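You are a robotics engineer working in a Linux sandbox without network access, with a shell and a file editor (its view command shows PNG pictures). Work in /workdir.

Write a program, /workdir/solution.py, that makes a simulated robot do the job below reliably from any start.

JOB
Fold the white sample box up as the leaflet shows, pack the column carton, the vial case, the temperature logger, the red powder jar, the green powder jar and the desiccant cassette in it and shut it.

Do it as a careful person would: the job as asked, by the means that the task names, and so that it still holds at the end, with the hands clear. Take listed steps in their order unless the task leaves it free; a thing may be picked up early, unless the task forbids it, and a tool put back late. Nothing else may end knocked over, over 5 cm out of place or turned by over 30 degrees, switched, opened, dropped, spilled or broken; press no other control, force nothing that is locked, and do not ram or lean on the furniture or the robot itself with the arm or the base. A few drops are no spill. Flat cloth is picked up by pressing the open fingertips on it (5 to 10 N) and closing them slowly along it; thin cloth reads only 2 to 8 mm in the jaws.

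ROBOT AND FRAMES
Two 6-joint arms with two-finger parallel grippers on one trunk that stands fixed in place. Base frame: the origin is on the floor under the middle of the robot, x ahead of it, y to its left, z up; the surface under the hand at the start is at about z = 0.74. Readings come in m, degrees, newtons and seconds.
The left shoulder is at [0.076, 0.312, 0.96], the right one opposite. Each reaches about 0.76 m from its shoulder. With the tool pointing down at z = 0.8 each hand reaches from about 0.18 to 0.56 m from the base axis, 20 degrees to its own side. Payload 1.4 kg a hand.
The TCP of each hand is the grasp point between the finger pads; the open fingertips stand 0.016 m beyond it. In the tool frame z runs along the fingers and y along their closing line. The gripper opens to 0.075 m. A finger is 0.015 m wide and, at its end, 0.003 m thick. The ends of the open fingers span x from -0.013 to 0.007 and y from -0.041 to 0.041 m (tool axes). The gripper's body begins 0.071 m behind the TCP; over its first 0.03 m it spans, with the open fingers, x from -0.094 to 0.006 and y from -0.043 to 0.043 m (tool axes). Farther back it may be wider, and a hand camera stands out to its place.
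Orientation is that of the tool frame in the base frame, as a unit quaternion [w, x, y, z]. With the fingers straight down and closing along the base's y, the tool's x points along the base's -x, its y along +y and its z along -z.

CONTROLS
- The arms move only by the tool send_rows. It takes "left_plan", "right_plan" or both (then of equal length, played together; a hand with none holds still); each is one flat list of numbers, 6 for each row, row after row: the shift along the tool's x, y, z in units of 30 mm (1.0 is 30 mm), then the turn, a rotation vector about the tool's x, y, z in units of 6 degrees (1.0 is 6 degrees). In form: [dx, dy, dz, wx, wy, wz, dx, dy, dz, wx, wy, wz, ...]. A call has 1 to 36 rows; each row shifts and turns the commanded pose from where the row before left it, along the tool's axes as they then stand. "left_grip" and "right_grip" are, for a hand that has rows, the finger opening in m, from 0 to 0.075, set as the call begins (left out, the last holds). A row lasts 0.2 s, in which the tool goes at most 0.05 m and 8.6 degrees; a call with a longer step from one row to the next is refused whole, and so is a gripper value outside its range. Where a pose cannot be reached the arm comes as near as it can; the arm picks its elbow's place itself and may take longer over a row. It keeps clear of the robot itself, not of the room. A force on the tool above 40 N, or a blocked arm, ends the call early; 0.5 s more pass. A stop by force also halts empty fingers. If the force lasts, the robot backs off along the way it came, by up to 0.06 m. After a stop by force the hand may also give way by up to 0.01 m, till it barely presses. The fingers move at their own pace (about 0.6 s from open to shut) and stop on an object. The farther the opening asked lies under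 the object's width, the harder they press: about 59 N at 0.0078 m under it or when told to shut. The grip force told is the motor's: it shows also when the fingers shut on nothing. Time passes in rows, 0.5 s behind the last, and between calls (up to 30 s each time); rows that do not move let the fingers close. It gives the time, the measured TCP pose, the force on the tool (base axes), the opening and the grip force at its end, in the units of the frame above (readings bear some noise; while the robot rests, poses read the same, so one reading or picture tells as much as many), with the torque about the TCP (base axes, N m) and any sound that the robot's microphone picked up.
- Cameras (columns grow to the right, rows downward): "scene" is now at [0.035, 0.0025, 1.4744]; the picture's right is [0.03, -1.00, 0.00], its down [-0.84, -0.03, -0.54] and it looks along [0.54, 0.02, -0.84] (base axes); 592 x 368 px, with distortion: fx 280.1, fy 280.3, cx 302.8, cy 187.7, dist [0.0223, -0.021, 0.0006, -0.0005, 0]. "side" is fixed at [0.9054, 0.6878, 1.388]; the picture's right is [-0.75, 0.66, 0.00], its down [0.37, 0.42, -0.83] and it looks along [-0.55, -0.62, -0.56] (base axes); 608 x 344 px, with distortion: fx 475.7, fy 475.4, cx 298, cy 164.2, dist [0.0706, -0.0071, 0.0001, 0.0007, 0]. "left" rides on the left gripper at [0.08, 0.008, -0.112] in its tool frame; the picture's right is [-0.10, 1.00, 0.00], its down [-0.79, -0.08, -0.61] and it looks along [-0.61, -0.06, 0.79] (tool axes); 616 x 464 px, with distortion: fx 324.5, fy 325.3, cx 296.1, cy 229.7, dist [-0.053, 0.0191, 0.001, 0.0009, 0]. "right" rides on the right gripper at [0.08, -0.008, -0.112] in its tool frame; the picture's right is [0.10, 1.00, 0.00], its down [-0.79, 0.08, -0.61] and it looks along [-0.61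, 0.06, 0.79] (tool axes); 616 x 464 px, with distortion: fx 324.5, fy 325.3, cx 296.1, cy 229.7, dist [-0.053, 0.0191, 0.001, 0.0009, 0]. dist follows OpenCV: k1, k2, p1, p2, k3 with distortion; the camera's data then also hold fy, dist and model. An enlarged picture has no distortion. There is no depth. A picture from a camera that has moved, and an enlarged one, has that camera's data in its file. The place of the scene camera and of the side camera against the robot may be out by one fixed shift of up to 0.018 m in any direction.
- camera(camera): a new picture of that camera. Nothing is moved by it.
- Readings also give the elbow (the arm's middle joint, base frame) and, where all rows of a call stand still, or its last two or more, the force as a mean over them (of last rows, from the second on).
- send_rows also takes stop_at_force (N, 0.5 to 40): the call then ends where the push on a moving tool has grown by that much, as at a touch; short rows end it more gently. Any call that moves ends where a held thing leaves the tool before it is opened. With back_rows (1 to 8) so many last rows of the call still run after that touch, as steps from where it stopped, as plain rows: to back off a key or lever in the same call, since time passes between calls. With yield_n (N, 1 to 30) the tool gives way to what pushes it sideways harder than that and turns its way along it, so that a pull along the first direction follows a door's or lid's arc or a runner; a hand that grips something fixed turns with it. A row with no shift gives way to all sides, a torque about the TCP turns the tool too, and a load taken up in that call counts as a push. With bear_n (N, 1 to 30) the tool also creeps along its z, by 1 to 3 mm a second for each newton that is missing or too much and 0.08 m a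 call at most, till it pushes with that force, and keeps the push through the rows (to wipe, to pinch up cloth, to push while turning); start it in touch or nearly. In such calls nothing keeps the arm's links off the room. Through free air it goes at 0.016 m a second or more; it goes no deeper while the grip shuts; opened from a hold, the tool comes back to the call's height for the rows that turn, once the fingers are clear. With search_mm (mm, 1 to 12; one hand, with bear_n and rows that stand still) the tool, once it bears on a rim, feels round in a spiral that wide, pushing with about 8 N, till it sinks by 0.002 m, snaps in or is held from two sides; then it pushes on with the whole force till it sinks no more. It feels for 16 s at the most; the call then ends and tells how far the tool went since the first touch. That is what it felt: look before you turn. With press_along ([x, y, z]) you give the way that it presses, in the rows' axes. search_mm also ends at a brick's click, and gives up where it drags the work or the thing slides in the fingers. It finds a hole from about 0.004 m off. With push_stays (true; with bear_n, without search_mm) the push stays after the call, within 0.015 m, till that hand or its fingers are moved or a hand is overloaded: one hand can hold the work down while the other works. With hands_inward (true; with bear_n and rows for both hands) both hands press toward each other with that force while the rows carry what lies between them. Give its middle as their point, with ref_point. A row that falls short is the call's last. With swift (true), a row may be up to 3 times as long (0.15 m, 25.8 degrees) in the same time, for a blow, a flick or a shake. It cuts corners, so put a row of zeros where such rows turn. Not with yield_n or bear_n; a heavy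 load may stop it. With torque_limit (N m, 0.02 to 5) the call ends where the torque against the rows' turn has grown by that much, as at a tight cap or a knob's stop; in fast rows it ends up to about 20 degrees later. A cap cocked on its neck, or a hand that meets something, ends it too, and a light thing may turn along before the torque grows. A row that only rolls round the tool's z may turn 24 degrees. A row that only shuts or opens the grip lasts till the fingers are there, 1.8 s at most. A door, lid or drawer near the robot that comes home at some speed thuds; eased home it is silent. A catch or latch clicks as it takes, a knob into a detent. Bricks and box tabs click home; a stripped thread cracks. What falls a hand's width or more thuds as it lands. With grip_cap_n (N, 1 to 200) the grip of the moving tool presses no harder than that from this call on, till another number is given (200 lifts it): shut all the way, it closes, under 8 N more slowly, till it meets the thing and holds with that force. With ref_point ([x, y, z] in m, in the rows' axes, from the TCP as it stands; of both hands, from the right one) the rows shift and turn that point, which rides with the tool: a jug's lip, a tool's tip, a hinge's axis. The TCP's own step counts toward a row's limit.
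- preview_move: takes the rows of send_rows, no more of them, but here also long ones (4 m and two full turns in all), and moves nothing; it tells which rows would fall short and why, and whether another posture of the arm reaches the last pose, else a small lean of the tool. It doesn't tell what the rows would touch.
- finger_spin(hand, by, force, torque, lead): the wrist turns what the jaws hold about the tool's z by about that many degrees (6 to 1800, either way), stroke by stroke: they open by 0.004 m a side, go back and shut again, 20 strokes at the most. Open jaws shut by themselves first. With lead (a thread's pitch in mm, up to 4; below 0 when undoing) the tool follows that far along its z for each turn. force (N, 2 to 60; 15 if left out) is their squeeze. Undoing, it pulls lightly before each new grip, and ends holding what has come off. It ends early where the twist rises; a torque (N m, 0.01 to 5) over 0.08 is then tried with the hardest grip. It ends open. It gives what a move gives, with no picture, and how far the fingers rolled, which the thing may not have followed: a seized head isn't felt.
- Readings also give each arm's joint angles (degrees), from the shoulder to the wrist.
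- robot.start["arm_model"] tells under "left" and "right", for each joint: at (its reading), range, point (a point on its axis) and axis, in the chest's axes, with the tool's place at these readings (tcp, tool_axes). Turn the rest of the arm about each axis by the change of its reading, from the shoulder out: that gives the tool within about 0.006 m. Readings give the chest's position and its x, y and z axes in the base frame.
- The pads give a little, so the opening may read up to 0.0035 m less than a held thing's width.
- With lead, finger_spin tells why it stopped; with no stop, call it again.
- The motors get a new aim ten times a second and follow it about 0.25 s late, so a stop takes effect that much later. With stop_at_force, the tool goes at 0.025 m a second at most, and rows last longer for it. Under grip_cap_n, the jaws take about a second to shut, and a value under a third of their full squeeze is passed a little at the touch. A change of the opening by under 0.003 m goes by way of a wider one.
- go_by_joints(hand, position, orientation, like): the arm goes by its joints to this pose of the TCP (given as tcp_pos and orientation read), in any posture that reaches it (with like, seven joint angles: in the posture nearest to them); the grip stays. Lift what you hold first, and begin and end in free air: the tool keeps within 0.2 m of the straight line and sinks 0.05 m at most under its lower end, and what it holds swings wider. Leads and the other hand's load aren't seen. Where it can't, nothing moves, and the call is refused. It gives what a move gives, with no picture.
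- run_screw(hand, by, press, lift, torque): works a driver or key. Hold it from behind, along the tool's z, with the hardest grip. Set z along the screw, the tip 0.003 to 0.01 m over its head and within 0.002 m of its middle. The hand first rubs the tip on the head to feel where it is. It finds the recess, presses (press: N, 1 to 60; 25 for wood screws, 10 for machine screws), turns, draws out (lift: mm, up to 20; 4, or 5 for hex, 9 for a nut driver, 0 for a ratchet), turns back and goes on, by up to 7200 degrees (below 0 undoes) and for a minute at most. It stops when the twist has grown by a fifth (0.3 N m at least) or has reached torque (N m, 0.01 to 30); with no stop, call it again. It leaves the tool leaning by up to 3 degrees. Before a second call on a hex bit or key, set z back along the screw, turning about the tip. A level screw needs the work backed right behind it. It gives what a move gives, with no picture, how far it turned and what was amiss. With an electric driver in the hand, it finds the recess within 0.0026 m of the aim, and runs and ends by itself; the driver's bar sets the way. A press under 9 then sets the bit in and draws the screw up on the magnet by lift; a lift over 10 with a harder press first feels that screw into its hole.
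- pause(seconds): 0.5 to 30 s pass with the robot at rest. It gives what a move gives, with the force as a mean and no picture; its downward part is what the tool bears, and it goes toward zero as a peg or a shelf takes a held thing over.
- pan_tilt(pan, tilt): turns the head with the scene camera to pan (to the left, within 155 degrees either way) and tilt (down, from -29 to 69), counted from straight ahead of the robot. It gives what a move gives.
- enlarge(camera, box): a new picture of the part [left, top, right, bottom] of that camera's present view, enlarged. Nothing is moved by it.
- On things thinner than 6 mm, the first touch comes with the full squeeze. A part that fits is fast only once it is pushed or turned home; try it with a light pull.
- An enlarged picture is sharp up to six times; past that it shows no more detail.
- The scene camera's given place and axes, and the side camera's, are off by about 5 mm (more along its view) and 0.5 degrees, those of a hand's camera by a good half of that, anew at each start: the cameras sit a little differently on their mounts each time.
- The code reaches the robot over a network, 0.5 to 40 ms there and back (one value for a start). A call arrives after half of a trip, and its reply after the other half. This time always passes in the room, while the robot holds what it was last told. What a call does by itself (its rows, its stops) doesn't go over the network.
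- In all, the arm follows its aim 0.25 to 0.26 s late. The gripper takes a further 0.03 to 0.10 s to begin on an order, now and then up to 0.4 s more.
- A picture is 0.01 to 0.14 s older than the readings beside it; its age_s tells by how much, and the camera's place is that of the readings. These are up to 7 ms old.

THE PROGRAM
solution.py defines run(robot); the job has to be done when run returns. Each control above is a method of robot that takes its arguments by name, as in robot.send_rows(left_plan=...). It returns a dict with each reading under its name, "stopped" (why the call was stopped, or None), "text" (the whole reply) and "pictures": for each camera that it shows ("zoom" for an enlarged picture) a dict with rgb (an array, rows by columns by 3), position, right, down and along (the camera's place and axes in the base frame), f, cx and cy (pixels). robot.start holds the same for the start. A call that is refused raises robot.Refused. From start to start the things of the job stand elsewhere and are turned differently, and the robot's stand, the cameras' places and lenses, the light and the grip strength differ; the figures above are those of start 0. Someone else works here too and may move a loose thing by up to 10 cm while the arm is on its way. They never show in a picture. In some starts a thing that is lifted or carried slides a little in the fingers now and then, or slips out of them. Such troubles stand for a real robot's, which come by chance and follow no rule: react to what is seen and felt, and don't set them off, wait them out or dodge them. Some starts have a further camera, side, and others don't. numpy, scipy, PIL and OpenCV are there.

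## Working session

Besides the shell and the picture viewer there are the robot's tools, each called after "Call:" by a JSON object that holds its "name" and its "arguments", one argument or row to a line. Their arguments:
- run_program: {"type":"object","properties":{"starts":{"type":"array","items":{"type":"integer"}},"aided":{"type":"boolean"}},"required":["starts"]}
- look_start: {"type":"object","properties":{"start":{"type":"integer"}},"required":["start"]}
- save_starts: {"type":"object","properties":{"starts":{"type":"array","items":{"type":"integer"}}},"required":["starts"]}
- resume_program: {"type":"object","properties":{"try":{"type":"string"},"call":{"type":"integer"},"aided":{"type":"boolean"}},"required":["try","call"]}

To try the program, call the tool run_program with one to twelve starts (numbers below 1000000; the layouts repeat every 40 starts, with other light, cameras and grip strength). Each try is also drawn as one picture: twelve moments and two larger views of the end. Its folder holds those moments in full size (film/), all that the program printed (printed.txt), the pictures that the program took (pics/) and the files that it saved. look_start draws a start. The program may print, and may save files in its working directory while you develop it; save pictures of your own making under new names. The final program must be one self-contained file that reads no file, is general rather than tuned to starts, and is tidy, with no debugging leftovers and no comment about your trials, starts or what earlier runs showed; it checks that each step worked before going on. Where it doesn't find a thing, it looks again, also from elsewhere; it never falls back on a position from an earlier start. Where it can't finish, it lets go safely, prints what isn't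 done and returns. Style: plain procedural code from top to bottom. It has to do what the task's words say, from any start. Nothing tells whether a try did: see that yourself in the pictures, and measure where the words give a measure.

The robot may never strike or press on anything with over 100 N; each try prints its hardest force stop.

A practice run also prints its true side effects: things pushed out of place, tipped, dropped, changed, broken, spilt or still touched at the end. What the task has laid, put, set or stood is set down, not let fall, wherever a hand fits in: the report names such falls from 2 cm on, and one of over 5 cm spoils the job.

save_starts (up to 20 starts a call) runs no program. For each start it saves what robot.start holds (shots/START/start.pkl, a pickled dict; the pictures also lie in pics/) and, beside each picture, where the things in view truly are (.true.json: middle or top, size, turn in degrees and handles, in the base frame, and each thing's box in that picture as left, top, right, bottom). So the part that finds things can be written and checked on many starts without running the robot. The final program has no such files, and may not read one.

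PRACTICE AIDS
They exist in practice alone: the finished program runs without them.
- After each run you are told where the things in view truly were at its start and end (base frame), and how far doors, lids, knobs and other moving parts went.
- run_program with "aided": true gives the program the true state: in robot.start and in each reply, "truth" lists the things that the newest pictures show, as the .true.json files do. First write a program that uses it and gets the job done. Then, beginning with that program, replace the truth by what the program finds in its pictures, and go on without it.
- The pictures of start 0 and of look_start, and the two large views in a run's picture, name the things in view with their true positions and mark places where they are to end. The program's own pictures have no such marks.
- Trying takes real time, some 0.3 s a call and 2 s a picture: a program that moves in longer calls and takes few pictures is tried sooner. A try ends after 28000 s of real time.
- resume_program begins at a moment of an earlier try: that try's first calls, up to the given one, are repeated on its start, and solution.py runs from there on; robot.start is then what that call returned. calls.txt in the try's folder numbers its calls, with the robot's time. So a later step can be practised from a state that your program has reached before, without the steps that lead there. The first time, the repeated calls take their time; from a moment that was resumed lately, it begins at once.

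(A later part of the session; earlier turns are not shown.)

View /workdir/v/scenes0.png

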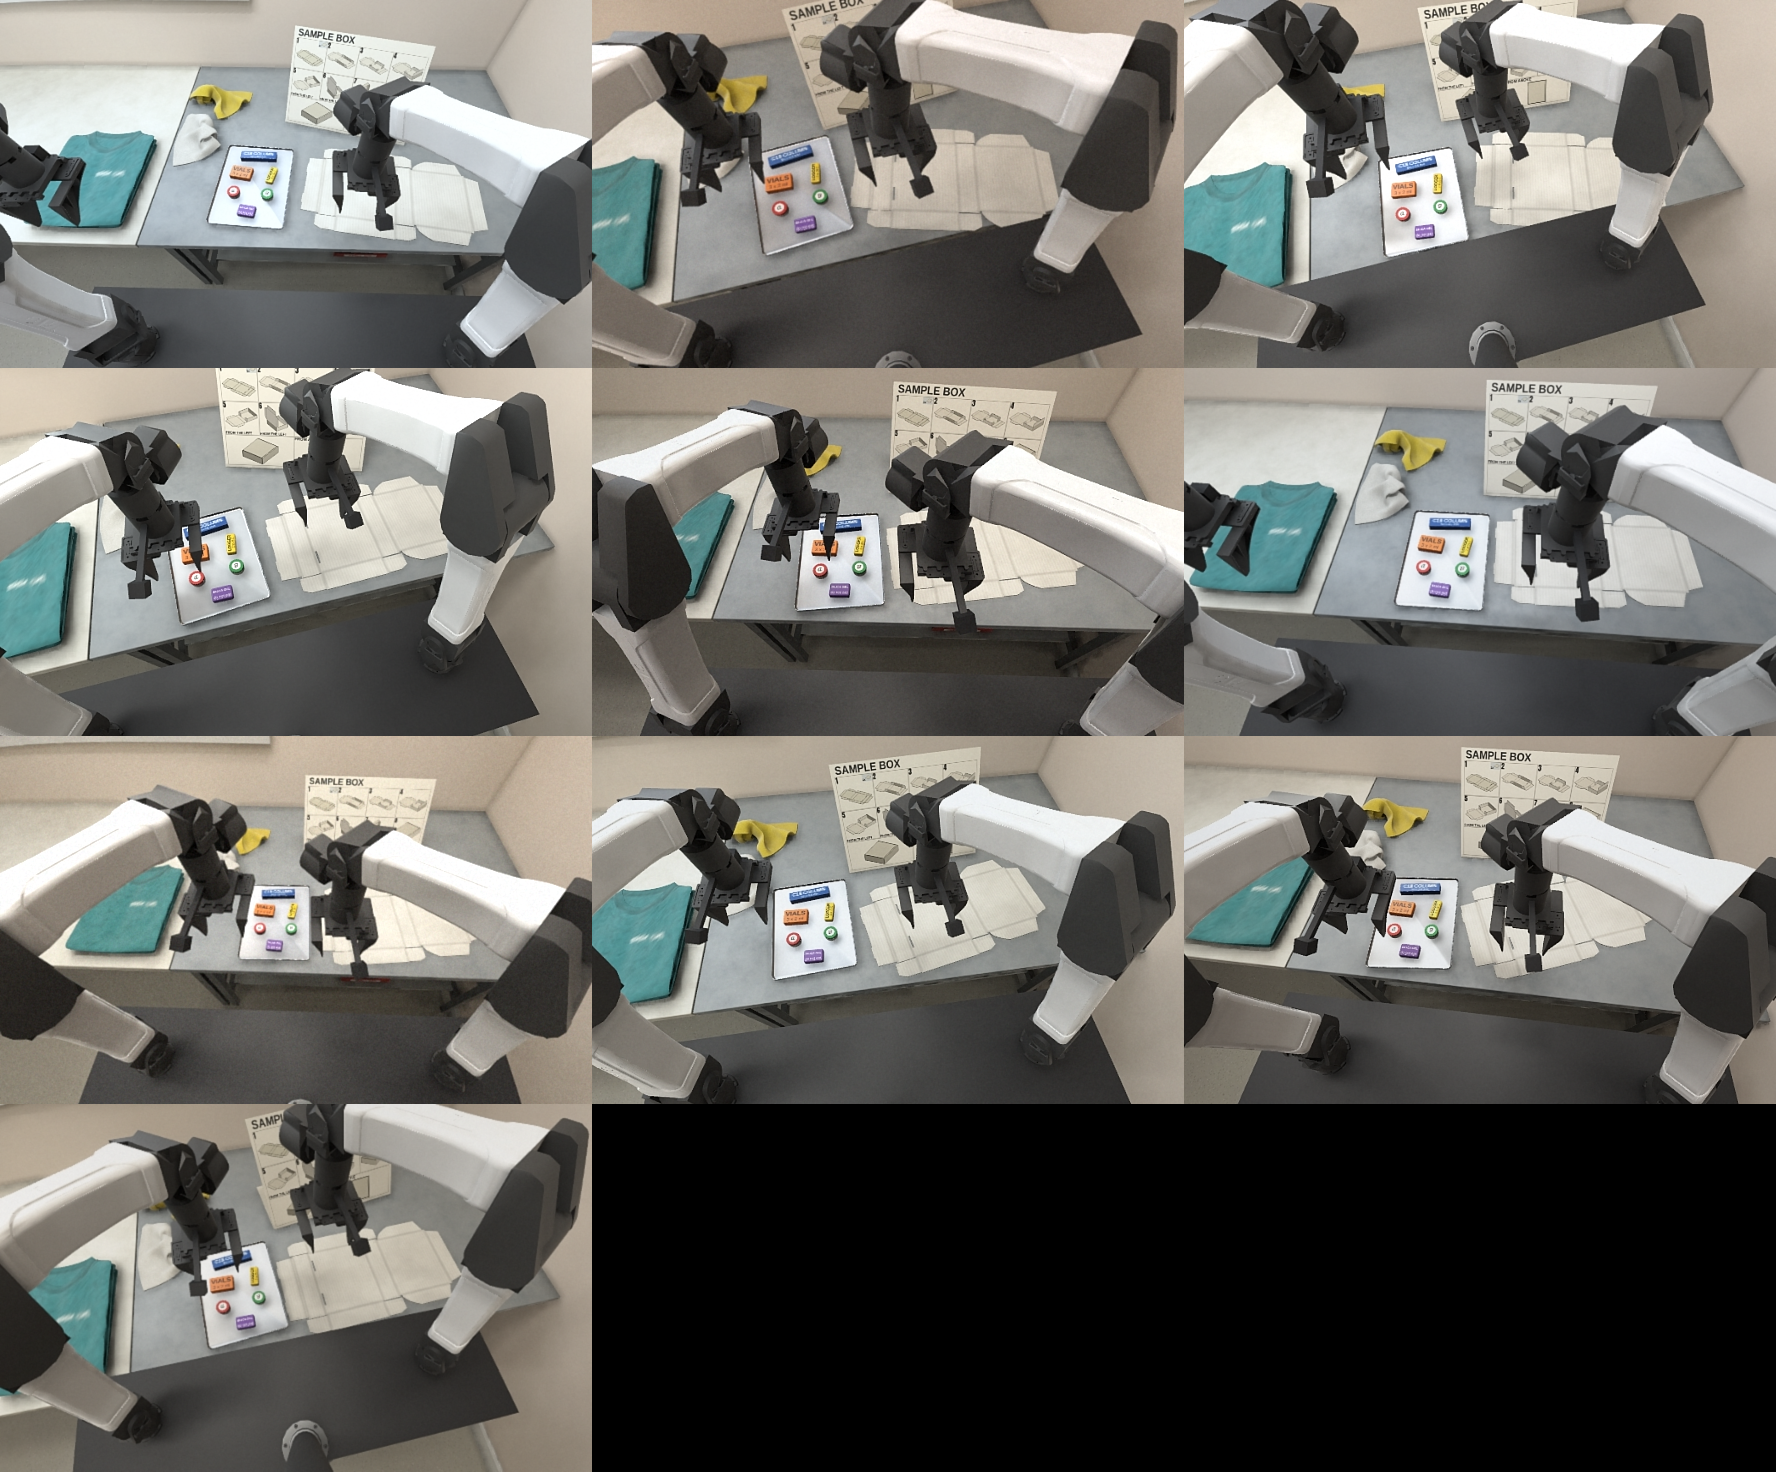

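View /workdir/v/scenes1.png

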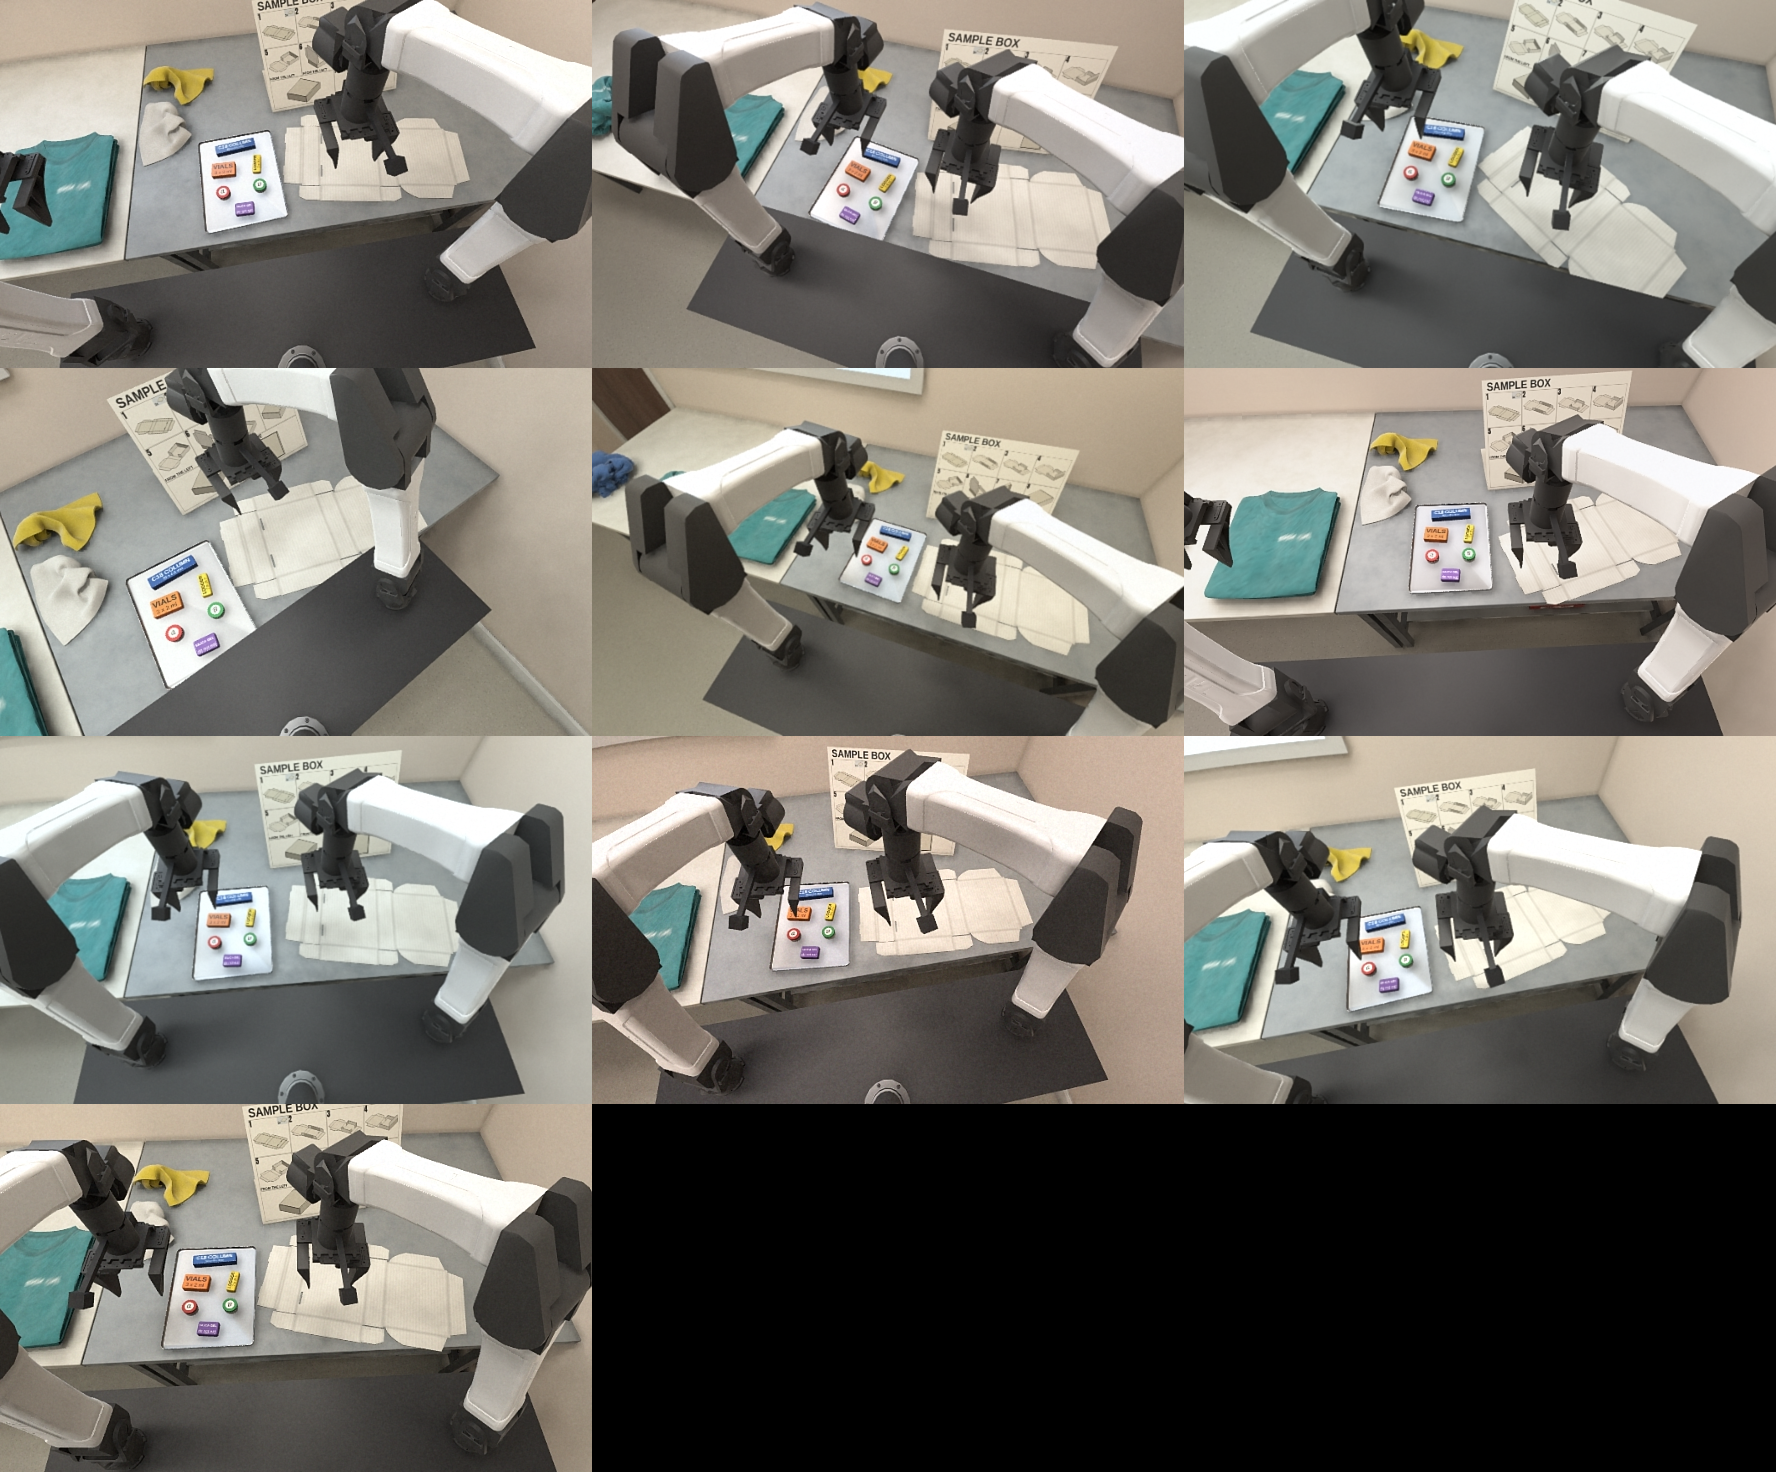

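```bash
cd /workdir; python3 -c "import mujoco; print(mujoco.__version__)"; python3 -c "
import json,glob
for s in range(20):
    T={}
    for f in glob.glob(f'shots/{s}/pics/*.true.json'):
        for t in json.load(open(f))['things']: T[t['name']]=t
    b=T['white sample box']
    print(s,b['centre'],b['size'],b['yaw'],T['white sample box inside']['size'],len(T))
    for n in ['column carton','vial case','temperature logger','red powder jar','green powder jar','desiccant cassette']:
        if n in T: print('    ',n,T[n]['centre'],T[n]['size'],T[n]['yaw'])
"
```

```text
3.10.0
0 [0.489, -0.189, 0.741] [0.203, 0.173, 0.003] 173.0 [0.176, 0.136] 16
     column carton [0.602, 0.15, 0.754] [0.115, 0.028, 0.02] -91.0
     vial case [0.535, 0.197, 0.754] [0.066, 0.042, 0.02] -100.0
     temperature logger [0.528, 0.103, 0.752] [0.058, 0.024, 0.017] -14.0
     red powder jar [0.463, 0.209, 0.754] [0.036, 0.036, 0.021] -94.0
     green powder jar [0.457, 0.11, 0.754] [0.036, 0.036, 0.021] -94.0
     desiccant cassette [0.402, 0.163, 0.753] [0.05, 0.034, 0.018] -99.0
1 [0.371, -0.174, 0.741] [0.203, 0.173, 0.003] 164.0 [0.176, 0.136] 16
     column carton [0.503, 0.162, 0.754] [0.115, 0.028, 0.02] -82.0
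     vial case [0.43, 0.198, 0.754] [0.066, 0.042, 0.02] -91.0
     temperature logger [0.438, 0.105, 0.752] [0.058, 0.024, 0.017] -5.0
     red powder jar [0.358, 0.2, 0.754] [0.036, 0.036, 0.021] -85.0
     green powder jar [0.366, 0.101, 0.754] [0.036, 0.036, 0.021] -85.0
     desiccant cassette [0.304, 0.146, 0.753] [0.05, 0.034, 0.018] -90.0
2 [0.322, -0.243, 0.741] [0.203, 0.173, 0.003] 164.0 [0.176, 0.136] 16
     column carton [0.437, 0.1, 0.754] [0.115, 0.028, 0.02] -89.0
     vial case [0.369, 0.144, 0.754] [0.066, 0.042, 0.02] -98.0
     temperature logger [0.366, 0.05, 0.752] [0.058, 0.024, 0.017] -12.0
     red powder jar [0.297, 0.155, 0.754] [0.036, 0.036, 0.021] -92.0
     green powder jar [0.294, 0.055, 0.754] [0.036, 0.036, 0.021] -92.0
     desiccant cassette [0.238, 0.107, 0.753] [0.05, 0.034, 0.018] -97.0
3 [0.431, -0.24, 0.741] [0.203, 0.173, 0.003] -178.0 [0.176, 0.136] 16
     column carton [0.526, 0.111, 0.754] [0.115, 0.028, 0.02] -82.0
     vial case [0.452, 0.146, 0.754] [0.066, 0.042, 0.02] -91.0
     temperature logger [0.461, 0.053, 0.752] [0.058, 0.024, 0.017] -5.0
     red powder jar [0.38, 0.148, 0.754] [0.036, 0.036, 0.021] -85.0
     green powder jar [0.389, 0.048, 0.754] [0.036, 0.036, 0.021] -85.0
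     desiccant cassette [0.326, 0.093, 0.753] [0.05, 0.034, 0.018] -90.0
4 [0.511, -0.155, 0.741] [0.203, 0.173, 0.003] -172.0 [0.176, 0.136] 16
     column carton [0.575, 0.173, 0.754] [0.115, 0.028, 0.02] -81.0
     vial case [0.501, 0.207, 0.754] [0.066, 0.042, 0.02] -90.0
     temperature logger [0.511, 0.114, 0.752] [0.058, 0.024, 0.017] -4.0
     red powder jar [0.428, 0.208, 0.754] [0.036, 0.036, 0.021] -84.0
     green powder jar [0.439, 0.108, 0.754] [0.036, 0.036, 0.021] -84.0
     desiccant cassette [0.376, 0.152, 0.753] [0.05, 0.034, 0.018] -89.0
5 [0.461, -0.167, 0.741] [0.203, 0.173, 0.003] -179.0 [0.176, 0.136] 15
     column carton [0.527, 0.152, 0.754] [0.115, 0.028, 0.02] -87.0
     vial case [0.457, 0.194, 0.754] [0.066, 0.042, 0.02] -96.0
     temperature logger [0.457, 0.1, 0.752] [0.058, 0.024, 0.017] -10.0
     red powder jar [0.385, 0.202, 0.754] [0.036, 0.036, 0.021] -90.0
     green powder jar [0.385, 0.102, 0.754] [0.036, 0.036, 0.021] -90.0
     desiccant cassette [0.327, 0.152, 0.753] [0.05, 0.034, 0.018] -95.0
6 [0.487, -0.218, 0.741] [0.203, 0.173, 0.003] -175.0 [0.176, 0.136] 16
     column carton [0.581, 0.099, 0.754] [0.115, 0.028, 0.02] -86.0
     vial case [0.51, 0.14, 0.754] [0.066, 0.042, 0.02] -95.0
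     temperature logger [0.512, 0.046, 0.752] [0.058, 0.024, 0.017] -9.0
     red powder jar [0.438, 0.147, 0.754] [0.036, 0.036, 0.021] -89.0
     green powder jar [0.44, 0.047, 0.754] [0.036, 0.036, 0.021] -89.0
     desiccant cassette [0.381, 0.096, 0.753] [0.05, 0.034, 0.018] -94.0
7 [0.436, -0.177, 0.741] [0.203, 0.173, 0.003] -169.0 [0.176, 0.136] 16
     column carton [0.554, 0.166, 0.754] [0.115, 0.028, 0.02] -84.0
     vial case [0.482, 0.204, 0.754] [0.066, 0.042, 0.02] -93.0
     temperature logger [0.487, 0.11, 0.752] [0.058, 0.024, 0.017] -7.0
     red powder jar [0.409, 0.208, 0.754] [0.036, 0.036, 0.021] -87.0
     green powder jar [0.415, 0.109, 0.754] [0.036, 0.036, 0.021] -87.0
     desiccant cassette [0.354, 0.155, 0.753] [0.05, 0.034, 0.018] -92.0
8 [0.464, -0.075, 0.741] [0.203, 0.173, 0.003] -159.0 [0.176, 0.136] 16
     column carton [0.524, 0.259, 0.754] [0.115, 0.028, 0.02] -82.0
     vial case [0.451, 0.294, 0.754] [0.066, 0.042, 0.02] -91.0
     temperature logger [0.459, 0.201, 0.752] [0.058, 0.024, 0.017] -5.0
     red powder jar [0.378, 0.296, 0.754] [0.036, 0.036, 0.021] -85.0
     green powder jar [0.387, 0.196, 0.754] [0.036, 0.036, 0.021] -85.0
     desiccant cassette [0.325, 0.241, 0.753] [0.05, 0.034, 0.018] -90.0
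9 [0.343, -0.204, 0.741] [0.203, 0.173, 0.003] -178.0 [0.176, 0.136] 16
     column carton [0.458, 0.114, 0.754] [0.115, 0.028, 0.02] -82.0
     vial case [0.384, 0.151, 0.754] [0.066, 0.042, 0.02] -91.0
     temperature logger [0.392, 0.057, 0.752] [0.058, 0.024, 0.017] -5.0
     red powder jar [0.312, 0.153, 0.754] [0.036, 0.036, 0.021] -85.0
     green powder jar [0.32, 0.053, 0.754] [0.036, 0.036, 0.021] -85.0
     desiccant cassette [0.258, 0.098, 0.753] [0.05, 0.034, 0.018] -90.0
10 [0.456, -0.221, 0.741] [0.203, 0.173, 0.003] 170.0 [0.176, 0.136] 16
     column carton [0.529, 0.105, 0.754] [0.115, 0.028, 0.02] -84.0
     vial case [0.457, 0.143, 0.754] [0.066, 0.042, 0.02] -93.0
     temperature logger [0.462, 0.049, 0.752] [0.058, 0.024, 0.017] -7.0
     red powder jar [0.385, 0.147, 0.754] [0.036, 0.036, 0.021] -87.0
     green powder jar [0.39, 0.047, 0.754] [0.036, 0.036, 0.021] -87.0
     desiccant cassette [0.33, 0.093, 0.753] [0.05, 0.034, 0.018] -92.0
11 [0.356, -0.125, 0.741] [0.203, 0.173, 0.003] -169.0 [0.176, 0.136] 16
     column carton [0.427, 0.193, 0.754] [0.115, 0.028, 0.02] -94.0
     vial case [0.363, 0.244, 0.754] [0.066, 0.042, 0.02] -103.0
     temperature logger [0.351, 0.151, 0.752] [0.058, 0.024, 0.017] -17.0
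     red powder jar [0.292, 0.261, 0.754] [0.036, 0.036, 0.021] -97.0
     green powder jar [0.28, 0.162, 0.754] [0.036, 0.036, 0.021] -97.0
     desiccant cassette [0.228, 0.218, 0.753] [0.05, 0.034, 0.018] -102.0
12 [0.387, -0.058, 0.741] [0.203, 0.173, 0.003] 147.0 [0.176, 0.136] 16
     column carton [0.48, 0.268, 0.754] [0.115, 0.028, 0.02] -84.0
     vial case [0.408, 0.306, 0.754] [0.066, 0.042, 0.02] -93.0
     temperature logger [0.413, 0.212, 0.752] [0.058, 0.024, 0.017] -7.0
     red powder jar [0.336, 0.31, 0.754] [0.036, 0.036, 0.021] -87.0
     green powder jar [0.341, 0.21, 0.754] [0.036, 0.036, 0.021] -87.0
     desiccant cassette [0.281, 0.257, 0.753] [0.05, 0.034, 0.018] -92.0
13 [0.339, -0.26, 0.741] [0.203, 0.173, 0.003] 161.0 [0.176, 0.136] 16
     column carton [0.426, 0.048, 0.754] [0.115, 0.028, 0.02] -92.0
     vial case [0.36, 0.096, 0.754] [0.066, 0.042, 0.02] -101.0
     temperature logger [0.352, 0.003, 0.752] [0.058, 0.024, 0.017] -15.0
     red powder jar [0.289, 0.111, 0.754] [0.036, 0.036, 0.021] -95.0
     green powder jar [0.28, 0.011, 0.754] [0.036, 0.036, 0.021] -95.0
     desiccant cassette [0.227, 0.066, 0.753] [0.05, 0.034, 0.018] -100.0
14 [0.446, -0.108, 0.741] [0.203, 0.173, 0.003] 179.0 [0.176, 0.136] 16
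     column carton [0.551, 0.2, 0.754] [0.115, 0.028, 0.02] -90.0
     vial case [0.483, 0.246, 0.754] [0.066, 0.042, 0.02] -99.0
     temperature logger [0.478, 0.152, 0.752] [0.058, 0.024, 0.017] -13.0
     red powder jar [0.411, 0.258, 0.754] [0.036, 0.036, 0.021] -93.0
     green powder jar [0.406, 0.158, 0.754] [0.036, 0.036, 0.021] -93.0
     desiccant cassette [0.351, 0.211, 0.753] [0.05, 0.034, 0.018] -98.0
15 [0.47, -0.282, 0.741] [0.203, 0.173, 0.003] -163.0 [0.176, 0.136] 15
     column carton [0.583, 0.062, 0.754] [0.115, 0.028, 0.02] -87.0
     vial case [0.513, 0.104, 0.754] [0.066, 0.042, 0.02] -96.0
     temperature logger [0.513, 0.01, 0.752] [0.058, 0.024, 0.017] -10.0
     red powder jar [0.441, 0.112, 0.754] [0.036, 0.036, 0.021] -90.0
     green powder jar [0.441, 0.012, 0.754] [0.036, 0.036, 0.021] -90.0
     desiccant cassette [0.383, 0.061, 0.753] [0.05, 0.034, 0.018] -95.0
16 [0.394, -0.183, 0.741] [0.203, 0.173, 0.003] 170.0 [0.176, 0.136] 16
     column carton [0.474, 0.171, 0.754] [0.115, 0.028, 0.02] -86.0
     vial case [0.403, 0.212, 0.754] [0.066, 0.042, 0.02] -95.0
     temperature logger [0.405, 0.118, 0.752] [0.058, 0.024, 0.017] -9.0
     red powder jar [0.331, 0.218, 0.754] [0.036, 0.036, 0.021] -89.0
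     green powder jar [0.333, 0.118, 0.754] [0.036, 0.036, 0.021] -89.0
     desiccant cassette [0.274, 0.167, 0.753] [0.05, 0.034, 0.018] -94.0
17 [0.433, -0.177, 0.741] [0.203, 0.173, 0.003] 175.0 [0.176, 0.136] 16
     column carton [0.537, 0.143, 0.754] [0.115, 0.028, 0.02] -93.0
     vial case [0.471, 0.191, 0.754] [0.066, 0.042, 0.02] -102.0
     temperature logger [0.462, 0.098, 0.752] [0.058, 0.024, 0.017] -16.0
     red powder jar [0.4, 0.206, 0.754] [0.036, 0.036, 0.021] -96.0
     green powder jar [0.39, 0.107, 0.754] [0.036, 0.036, 0.021] -96.0
     desiccant cassette [0.338, 0.162, 0.753] [0.05, 0.034, 0.018] -101.0
18 [0.445, -0.143, 0.741] [0.203, 0.173, 0.003] -166.0 [0.176, 0.136] 16
     column carton [0.525, 0.204, 0.754] [0.115, 0.028, 0.02] -84.0
     vial case [0.452, 0.241, 0.754] [0.066, 0.042, 0.02] -93.0
     temperature logger [0.458, 0.148, 0.752] [0.058, 0.024, 0.017] -7.0
     red powder jar [0.38, 0.245, 0.754] [0.036, 0.036, 0.021] -87.0
     green powder jar [0.386, 0.145, 0.754] [0.036, 0.036, 0.021] -87.0
     desiccant cassette [0.325, 0.192, 0.753] [0.05, 0.034, 0.018] -92.0
19 [0.435, -0.107, 0.741] [0.203, 0.173, 0.003] 167.0 [0.176, 0.136] 16
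     column carton [0.519, 0.212, 0.754] [0.115, 0.028, 0.02] -87.0
     vial case [0.449, 0.254, 0.754] [0.066, 0.042, 0.02] -96.0
     temperature logger [0.449, 0.16, 0.752] [0.058, 0.024, 0.017] -10.0
     red powder jar [0.377, 0.262, 0.754] [0.036, 0.036, 0.021] -90.0
     green powder jar [0.377, 0.162, 0.754] [0.036, 0.036, 0.021] -90.0
     desiccant cassette [0.319, 0.212, 0.753] [0.05, 0.034, 0.018] -95.0
```

```bash
cd /workdir; cat > solution.py <<'EOF'
import numpy as np
from scipy.spatial.transform import Rotation as Rot
import pickle

def R_of(q): return Rot.from_quat([q[1],q[2],q[3],q[0]]).as_matrix()

def rows_to(p0,R0,p1,R1,step=0.04,ang=8):
    rv=Rot.from_matrix(R0.T@R1).as_rotvec()
    n=max(1,int(np.ceil(max(np.linalg.norm(p1-p0)/step,np.degrees(np.linalg.norm(rv))/ang))))
    out=[];R=R0
    for i in range(n):
        out+=list(R.T@(p1-p0)/n/0.03)+list(np.degrees(rv)/n/6)
        R=R@Rot.from_rotvec(rv/n).as_matrix()
    return out

def run(robot):
    s=robot.start
    p=np.array(s['right_tcp_pos']);R=R_of(s['right_orientation'])
    r=robot.send_rows(right_plan=rows_to(p,R,np.array([0.10,-0.55,1.0]),Rot.from_euler('z',-60,degrees=True).as_matrix()@R))
    print(r['text']); print(r.keys()); print(r['pictures'].keys())
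    r=robot.camera(camera='scene'); print(r['text']); print(r.get('truth'))
    for box in ([280,15,445,140],[285,20,365,80],[355,25,440,90],[280,65,365,135],[350,70,435,135],[290,130,500,260],[290,140,400,250],[390,140,500,250]):
        r=robot.enlarge(camera='scene',box=box)
    print(r['text'])
    r=robot.enlarge(camera='side',box=[100,80,300,240])
EOF
```

```text
(no output)
```

Call:
{"name": "run_program", "arguments": {
  "starts": [0],
  "aided": true
}}

```text
start 0: the program ran to its end; ended at 3 s after 11 calls; force stops 0; side effects: none; picture: runs/002_start0/film.png
truly, at the start (base frame, m): white sample box middle [0.489, -0.189, 0.741], turned 173.0 degrees; column carton middle [0.602, 0.15, 0.754], turned -91.0 degrees; white sample box inside top [0.489, -0.191, 0.743], turned 173.0 degrees; vial case middle [0.535, 0.197, 0.754], turned -100.0 degrees; temperature logger middle [0.528, 0.103, 0.752], turned -14.0 degrees; red powder jar middle [0.463, 0.209, 0.754], turned -94.0 degrees; green powder jar middle [0.457, 0.11, 0.754], turned -94.0 degrees; desiccant cassette middle [0.402, 0.163, 0.753], turned -99.0 degrees; white sample box right side middle [0.365, -0.173, 0.741], turned to 0.0 degrees (shut 90.0, open 0.0); white sample box right front ear middle [0.379, -0.061, 0.741], turned to -0.0 degrees (shut 90.0, open 0.0); white sample box right back ear middle [0.351, -0.282, 0.741], turned to 0.0 degrees (shut 90.0, open 0.0); white sample box front wall middle [0.504, -0.079, 0.741], turned to -0.0 degrees (shut 90.0, open 0.0); white sample box wall top middle [0.507, -0.052, 0.741], turned to -0.0 degrees (shut 90.0, open 0.0); white sample box inner wall middle [0.511, -0.025, 0.741], turned to -0.0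 degrees (shut 90.0, open 0.0); white sample box back wall middle [0.475, -0.299, 0.741], turned to -0.0 degrees (shut 90.0, open 0.0); white sample box right lid wing middle [0.346, -0.392, 0.741], turned to 0.0 degrees (shut 90.0, open 0.0)
truly, at the end (base frame, m): white sample box middle [0.489, -0.189, 0.741], turned 173.0 degrees; column carton middle [0.602, 0.15, 0.754], turned -91.0 degrees; white sample box inside top [0.489, -0.191, 0.743], turned 173.0 degrees; vial case middle [0.535, 0.197, 0.754], turned -100.0 degrees; temperature logger middle [0.528, 0.103, 0.752], turned -14.0 degrees; red powder jar middle [0.463, 0.209, 0.754], turned -94.0 degrees; green powder jar middle [0.457, 0.11, 0.754], turned -94.0 degrees; desiccant cassette middle [0.402, 0.163, 0.753], turned -99.0 degrees; folded teal scrub top middle [0.519, 0.636, 0.769], turned -89.0 degrees; white sample box right lid wing middle [0.346, -0.392, 0.741], turned to 0.0 degrees (shut 90.0, open 0.0); folded teal scrub top middle [0.536, 0.641, 0.749], turned -91.0 degrees; white sample box lid flap middle [0.449, -0.504, 0.741], turned to 0.0 degrees (shut 90.0, open 0.0)
truly, parts that move: white sample box right side turns from 90 (shut) to 0 (open) degrees: 0 at the start, 0 to 0 on the way, 0 at the end; white sample box right front ear turns from 90 (shut) to 0 (open) degrees: -0 at the start, -0 to -0 on the way, -0 at the end; white sample box right back ear turns from 90 (shut) to 0 (open) degrees: 0 at the start, 0 to 0 on the way, 0 at the end; white sample box front wall turns from 90 (shut) to 0 (open) degrees: -0 at the start, -0 to -0 on the way, -0 at the end; white sample box wall top turns from 90 (shut) to 0 (open) degrees: -0 at the start, -0 to -0 on the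 way, -0 at the end; white sample box inner wall turns from 90 (shut) to 0 (open) degrees: -0 at the start, -0 to -0 on the way, -0 at the end; white sample box back wall turns from 90 (shut) to 0 (open) degrees: -0 at the start, -0 to -0 on the way, -0 at the end; white sample box right lid wing turns from 90 (shut) to 0 (open) degrees: 0 at the start, 0 to 0 on the way, 0 at the end
.0, -0.0001, 0.0], [0.0001, 1.0, 0.0], [0.0, 0.0, 1.0]]
head pan, tilt: [1.8, 57.5]
dict_keys(['stopped', 'text', 't', 'left_tcp_pos', 'left_orientation', 'left_ft_force', 'left_ft_torque', 'left_opening', 'left_grip_force', 'left_joint angles', 'left_elbow', 'right_tcp_pos', 'right_orientation', 'right_ft_force', 'right_ft_torque', 'right_opening', 'right_grip_force', 'right_joint angles', 'right_elbow', "right joints allow a turn about the tool's z of", 'chest position', 'chest axes', 'head pan, tilt', 'truth', 'pictures'])
dict_keys([])
taken
[{'name': 'white sample box', 'centre': [0.489, -0.189, 0.741], 'size': [0.203, 0.173, 0.003], 'yaw': 173.0, 'tilt': 0, 'foot_top_z': [0.74, 0.743]}, {'name': 'column carton', 'centre': [0.602, 0.15, 0.754], 'size': [0.115, 0.028, 0.02], 'yaw': -91.0, 'tilt': 0, 'foot_top_z': [0.744, 0.764]}, {'name': 'white sample box inside', 'top': [0.489, -0.191, 0.743], 'size': [0.176, 0.136], 'yaw': 173.0}, {'name': 'vial case', 'centre': [0.535, 0.197, 0.754], 'size': [0.066, 0.042, 0.02], 'yaw': -100.0, 'tilt': 0, 'foot_top_z': [0.744, 0.764]}, {'name': 'temperature logger', 'centre': [0.528, 0.103, 0.752], 'size': [0.058, 0.024, 0.017], 'yaw': -14.0, 'tilt': 0, 'foot_top_z': [0.744, 0.761]}, {'name': 'red powder jar', 'centre': [0.463, 0.209, 0.754], 'size': [0.036, 0.036, 0.021], 'yaw': -94.0, 'tilt': 0, 'foot_top_z': [0.744, 0.765]}, {'name': 'green powder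 jar', 'centre': [0.457, 0.11, 0.754], 'size': [0.036, 0.036, 0.021], 'yaw': -94.0, 'tilt': 0, 'foot_top_z': [0.744, 0.765]}, {'name': 'desiccant cassette', 'centre': [0.402, 0.163, 0.753], 'size': [0.05, 0.034, 0.018], 'yaw': -99.0, 'tilt': 0, 'foot_top_z': [0.744, 0.762]}, {'name': 'folded teal scrub top', 'centre': [0.519, 0.636, 0.769], 'size': [0.286, 0.372, 0.02], 'yaw': -89.0, 'tilt': 0, 'foot_top_z': [0.76, 0.779]}, {'name': 'white sample box right lid wing', 'centre': [0.346, -0.392, 0.741], 'handles': [[0.332, -0.401, 0.741]], 'moves': 'turns', 'axis': [0.13, 0.99, 0.0], 'pivot': [0.365, -0.391, 0.741], 'now': 0.0, 'shut_open': [90.0, 0.0]}, {'name': 'folded teal scrub top', 'centre': [0.536, 0.641, 0.749], 'size': [0.286, 0.372, 0.02], 'yaw': -91.0, 'tilt': 0, 'foot_top_z': [0.736, 0.762]}, {'name': 'white sample box lid flap', 'centre': [0.449, -0.504, 0.741], 'handles': [[0.447, -0.516, 0.741]], 'moves': 'turns', 'axis': [-0.99, 0.13, 0.0], 'pivot': [0.451, -0.484, 0.741], 'now': 0.0, 'shut_open': [90.0, 0.0]}]
3.40 times; it has an f, cx and cy of its own
```

```bash
cd /workdir; ls -R runs/002_start0; cat runs/002_start0/printed.txt | head -40; cat runs/002_start0/calls.txt
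```

```text
runs/002_start0:
calls.txt
film
film.png
pics
printed.txt
solution.py

runs/002_start0/film:
00_0s.png
01_0s.png
02_0s.png
03_3s.png
04_3s.png
05_3s.png
06_3s.png
07_3s.png
08_3s.png
09_3s.png
10_3s.png
11_3s.png

runs/002_start0/pics:
000_left.json
000_left.png
000_right.json
000_right.png
000_scene.json
000_scene.png
000_side.json
000_side.png
002_scene.json
002_scene.png
003_zoom.json
003_zoom.png
004_zoom.json
004_zoom.png
005_zoom.json
005_zoom.png
006_zoom.json
006_zoom.png
007_zoom.json
007_zoom.png
008_zoom.json
008_zoom.png
009_zoom.json
009_zoom.png
010_zoom.json
010_zoom.png
011_zoom.json
011_zoom.png
t: 3.2
left_tcp_pos: [0.2508, 0.4789, 0.9859]
left_orientation: [0.002, 0.0, 1.0, 0.004]
left_ft_force: [0.2, 0.1, 0.0]
left_ft_torque: [0.05, 0.02, 0.0]
left_opening: 0.075
left_grip_force: 0.1
left_joint angles: [-37.2, 4.6, 0.0, 98.4, 76.6, 90.2, -37.2]
left_elbow: [0.0931, 0.3249, 1.2229]
right_tcp_pos: [0.1007, -0.5485, 0.999]
right_orientation: [0.0, 0.5, 0.866, 0.004]
right_ft_force: [0.4, 1.3, -1.3]
right_ft_torque: [-0.03, 0.0, -0.01]
right_opening: 0.075
right_grip_force: 0.1
right_joint angles: [-77.8, 4.9, 0.0, 95.1, 80.2, 89.7, -17.8]
right_elbow: [0.0692, -0.3419, 1.223]
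right joints allow a turn about the tool's z of: [140.0, -100.0]
chest position: [-0.0001, -0.0, 0.9601]
chest axes: [[1.0, -0.0001, 0.0], [0.0001, 1.0, 0.0], [0.0, 0.0, 1.0]]
head pan, tilt: [1.8, 57.5]
dict_keys(['stopped', 'text', 't', 'left_tcp_pos', 'left_orientation', 'left_ft_force', 'left_ft_torque', 'left_opening', 'left_grip_force', 'left_joint angles', 'left_elbow', 'right_tcp_pos', 'right_orientation', 'right_ft_force', 'right_ft_torque', 'right_opening', 'right_grip_force', 'right_joint angles', 'right_elbow', "right joints allow a turn about the tool's z of", 'chest position', 'chest axes', 'head pan, tilt', 'truth', 'pictures'])
dict_keys([])
taken
[{'name': 'white sample box', 'centre': [0.489, -0.189, 0.741], 'size': [0.203, 0.173, 0.003], 'yaw': 173.0, 'tilt': 0, 'foot_top_z': [0.74, 0.743]}, {'name': 'column carton', 'centre': [0.602, 0.15, 0.754], 'size': [0.115, 0.028, 0.02], 'yaw': -91.0, 'tilt': 0, 'foot_top_z': [0.744, 0.764]}, {'name': 'white sample box inside', 'top': [0.489, -0.191, 0.743], 'size': [0.176, 0.136], 'yaw': 173.0}, {'name': 'vial case', 'centre': [0.535, 0.197, 0.754], 'size': [0.066, 0.042, 0.02], 'yaw': -100.0, 'tilt': 0, 'foot_top_z': [0.744, 0.764]}, {'name': 'temperature logger', 'centre': [0.528, 0.103, 0.752], 'size': [0.058, 0.024, 0.017], 'yaw': -14.0, 'tilt': 0, 'foot_top_z': [0.744, 0.761]}, {'name': 'red powder jar', 'centre': [0.463, 0.209, 0.754], 'size': [0.036, 0.036, 0.021], 'yaw': -94.0, 'tilt': 0, 'foot_top_z': [0.744, 0.765]}, {'name': 'green powder jar', 'centre': [0.457, 0.11, 0.754], 'size': [0.036, 0.036, 0.021], 'yaw': -94.0, 'tilt': 0, 'foot_top_z': [0.744, 0.765]}, {'name': 'desiccant cassette', 'centre': [0.402, 0.163, 0.753], 'size': [0.05, 0.034, 0.018], 'yaw': -99.0, 'tilt': 0, 'foot_top_z': [0.744,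 0.762]}, {'name': 'folded teal scrub top', 'centre': [0.519, 0.636, 0.769], 'size': [0.286, 0.372, 0.02], 'yaw': -89.0, 'tilt': 0, 'foot_top_z': [0.76, 0.779]}, {'name': 'white sample box right lid wing', 'centre': [0.346, -0.392, 0.741], 'handles': [[0.332, -0.401, 0.741]], 'moves': 'turns', 'axis': [0.13, 0.99, 0.0], 'pivot': [0.365, -0.391, 0.741], 'now': 0.0, 'shut_open': [90.0, 0.0]}, {'name': 'folded teal scrub top', 'centre': [0.536, 0.641, 0.749], 'size': [0.286, 0.372, 0.02], 'yaw': -91.0, 'tilt': 0, 'foot_top_z': [0.736, 0.762]}, {'name': 'white sample box lid flap', 'centre': [0.449, -0.504, 0.741], 'handles': [[0.447, -0.516, 0.741]], 'moves': 'turns', 'axis': [-0.99, 0.13, 0.0], 'pivot': [0.451, -0.484, 0.741], 'now': 0.0, 'shut_open': [90.0, 0.0]}]
3.40 times; it has an f, cx and cy of its own
1 3.2 s send_rows
2 3.2 s camera
3 3.2 s enlarge
4 3.2 s enlarge
5 3.2 s enlarge
6 3.2 s enlarge
7 3.2 s enlarge
8 3.2 s enlarge
9 3.2 s enlarge
10 3.3 s enlarge
11 3.3 s enlarge
```

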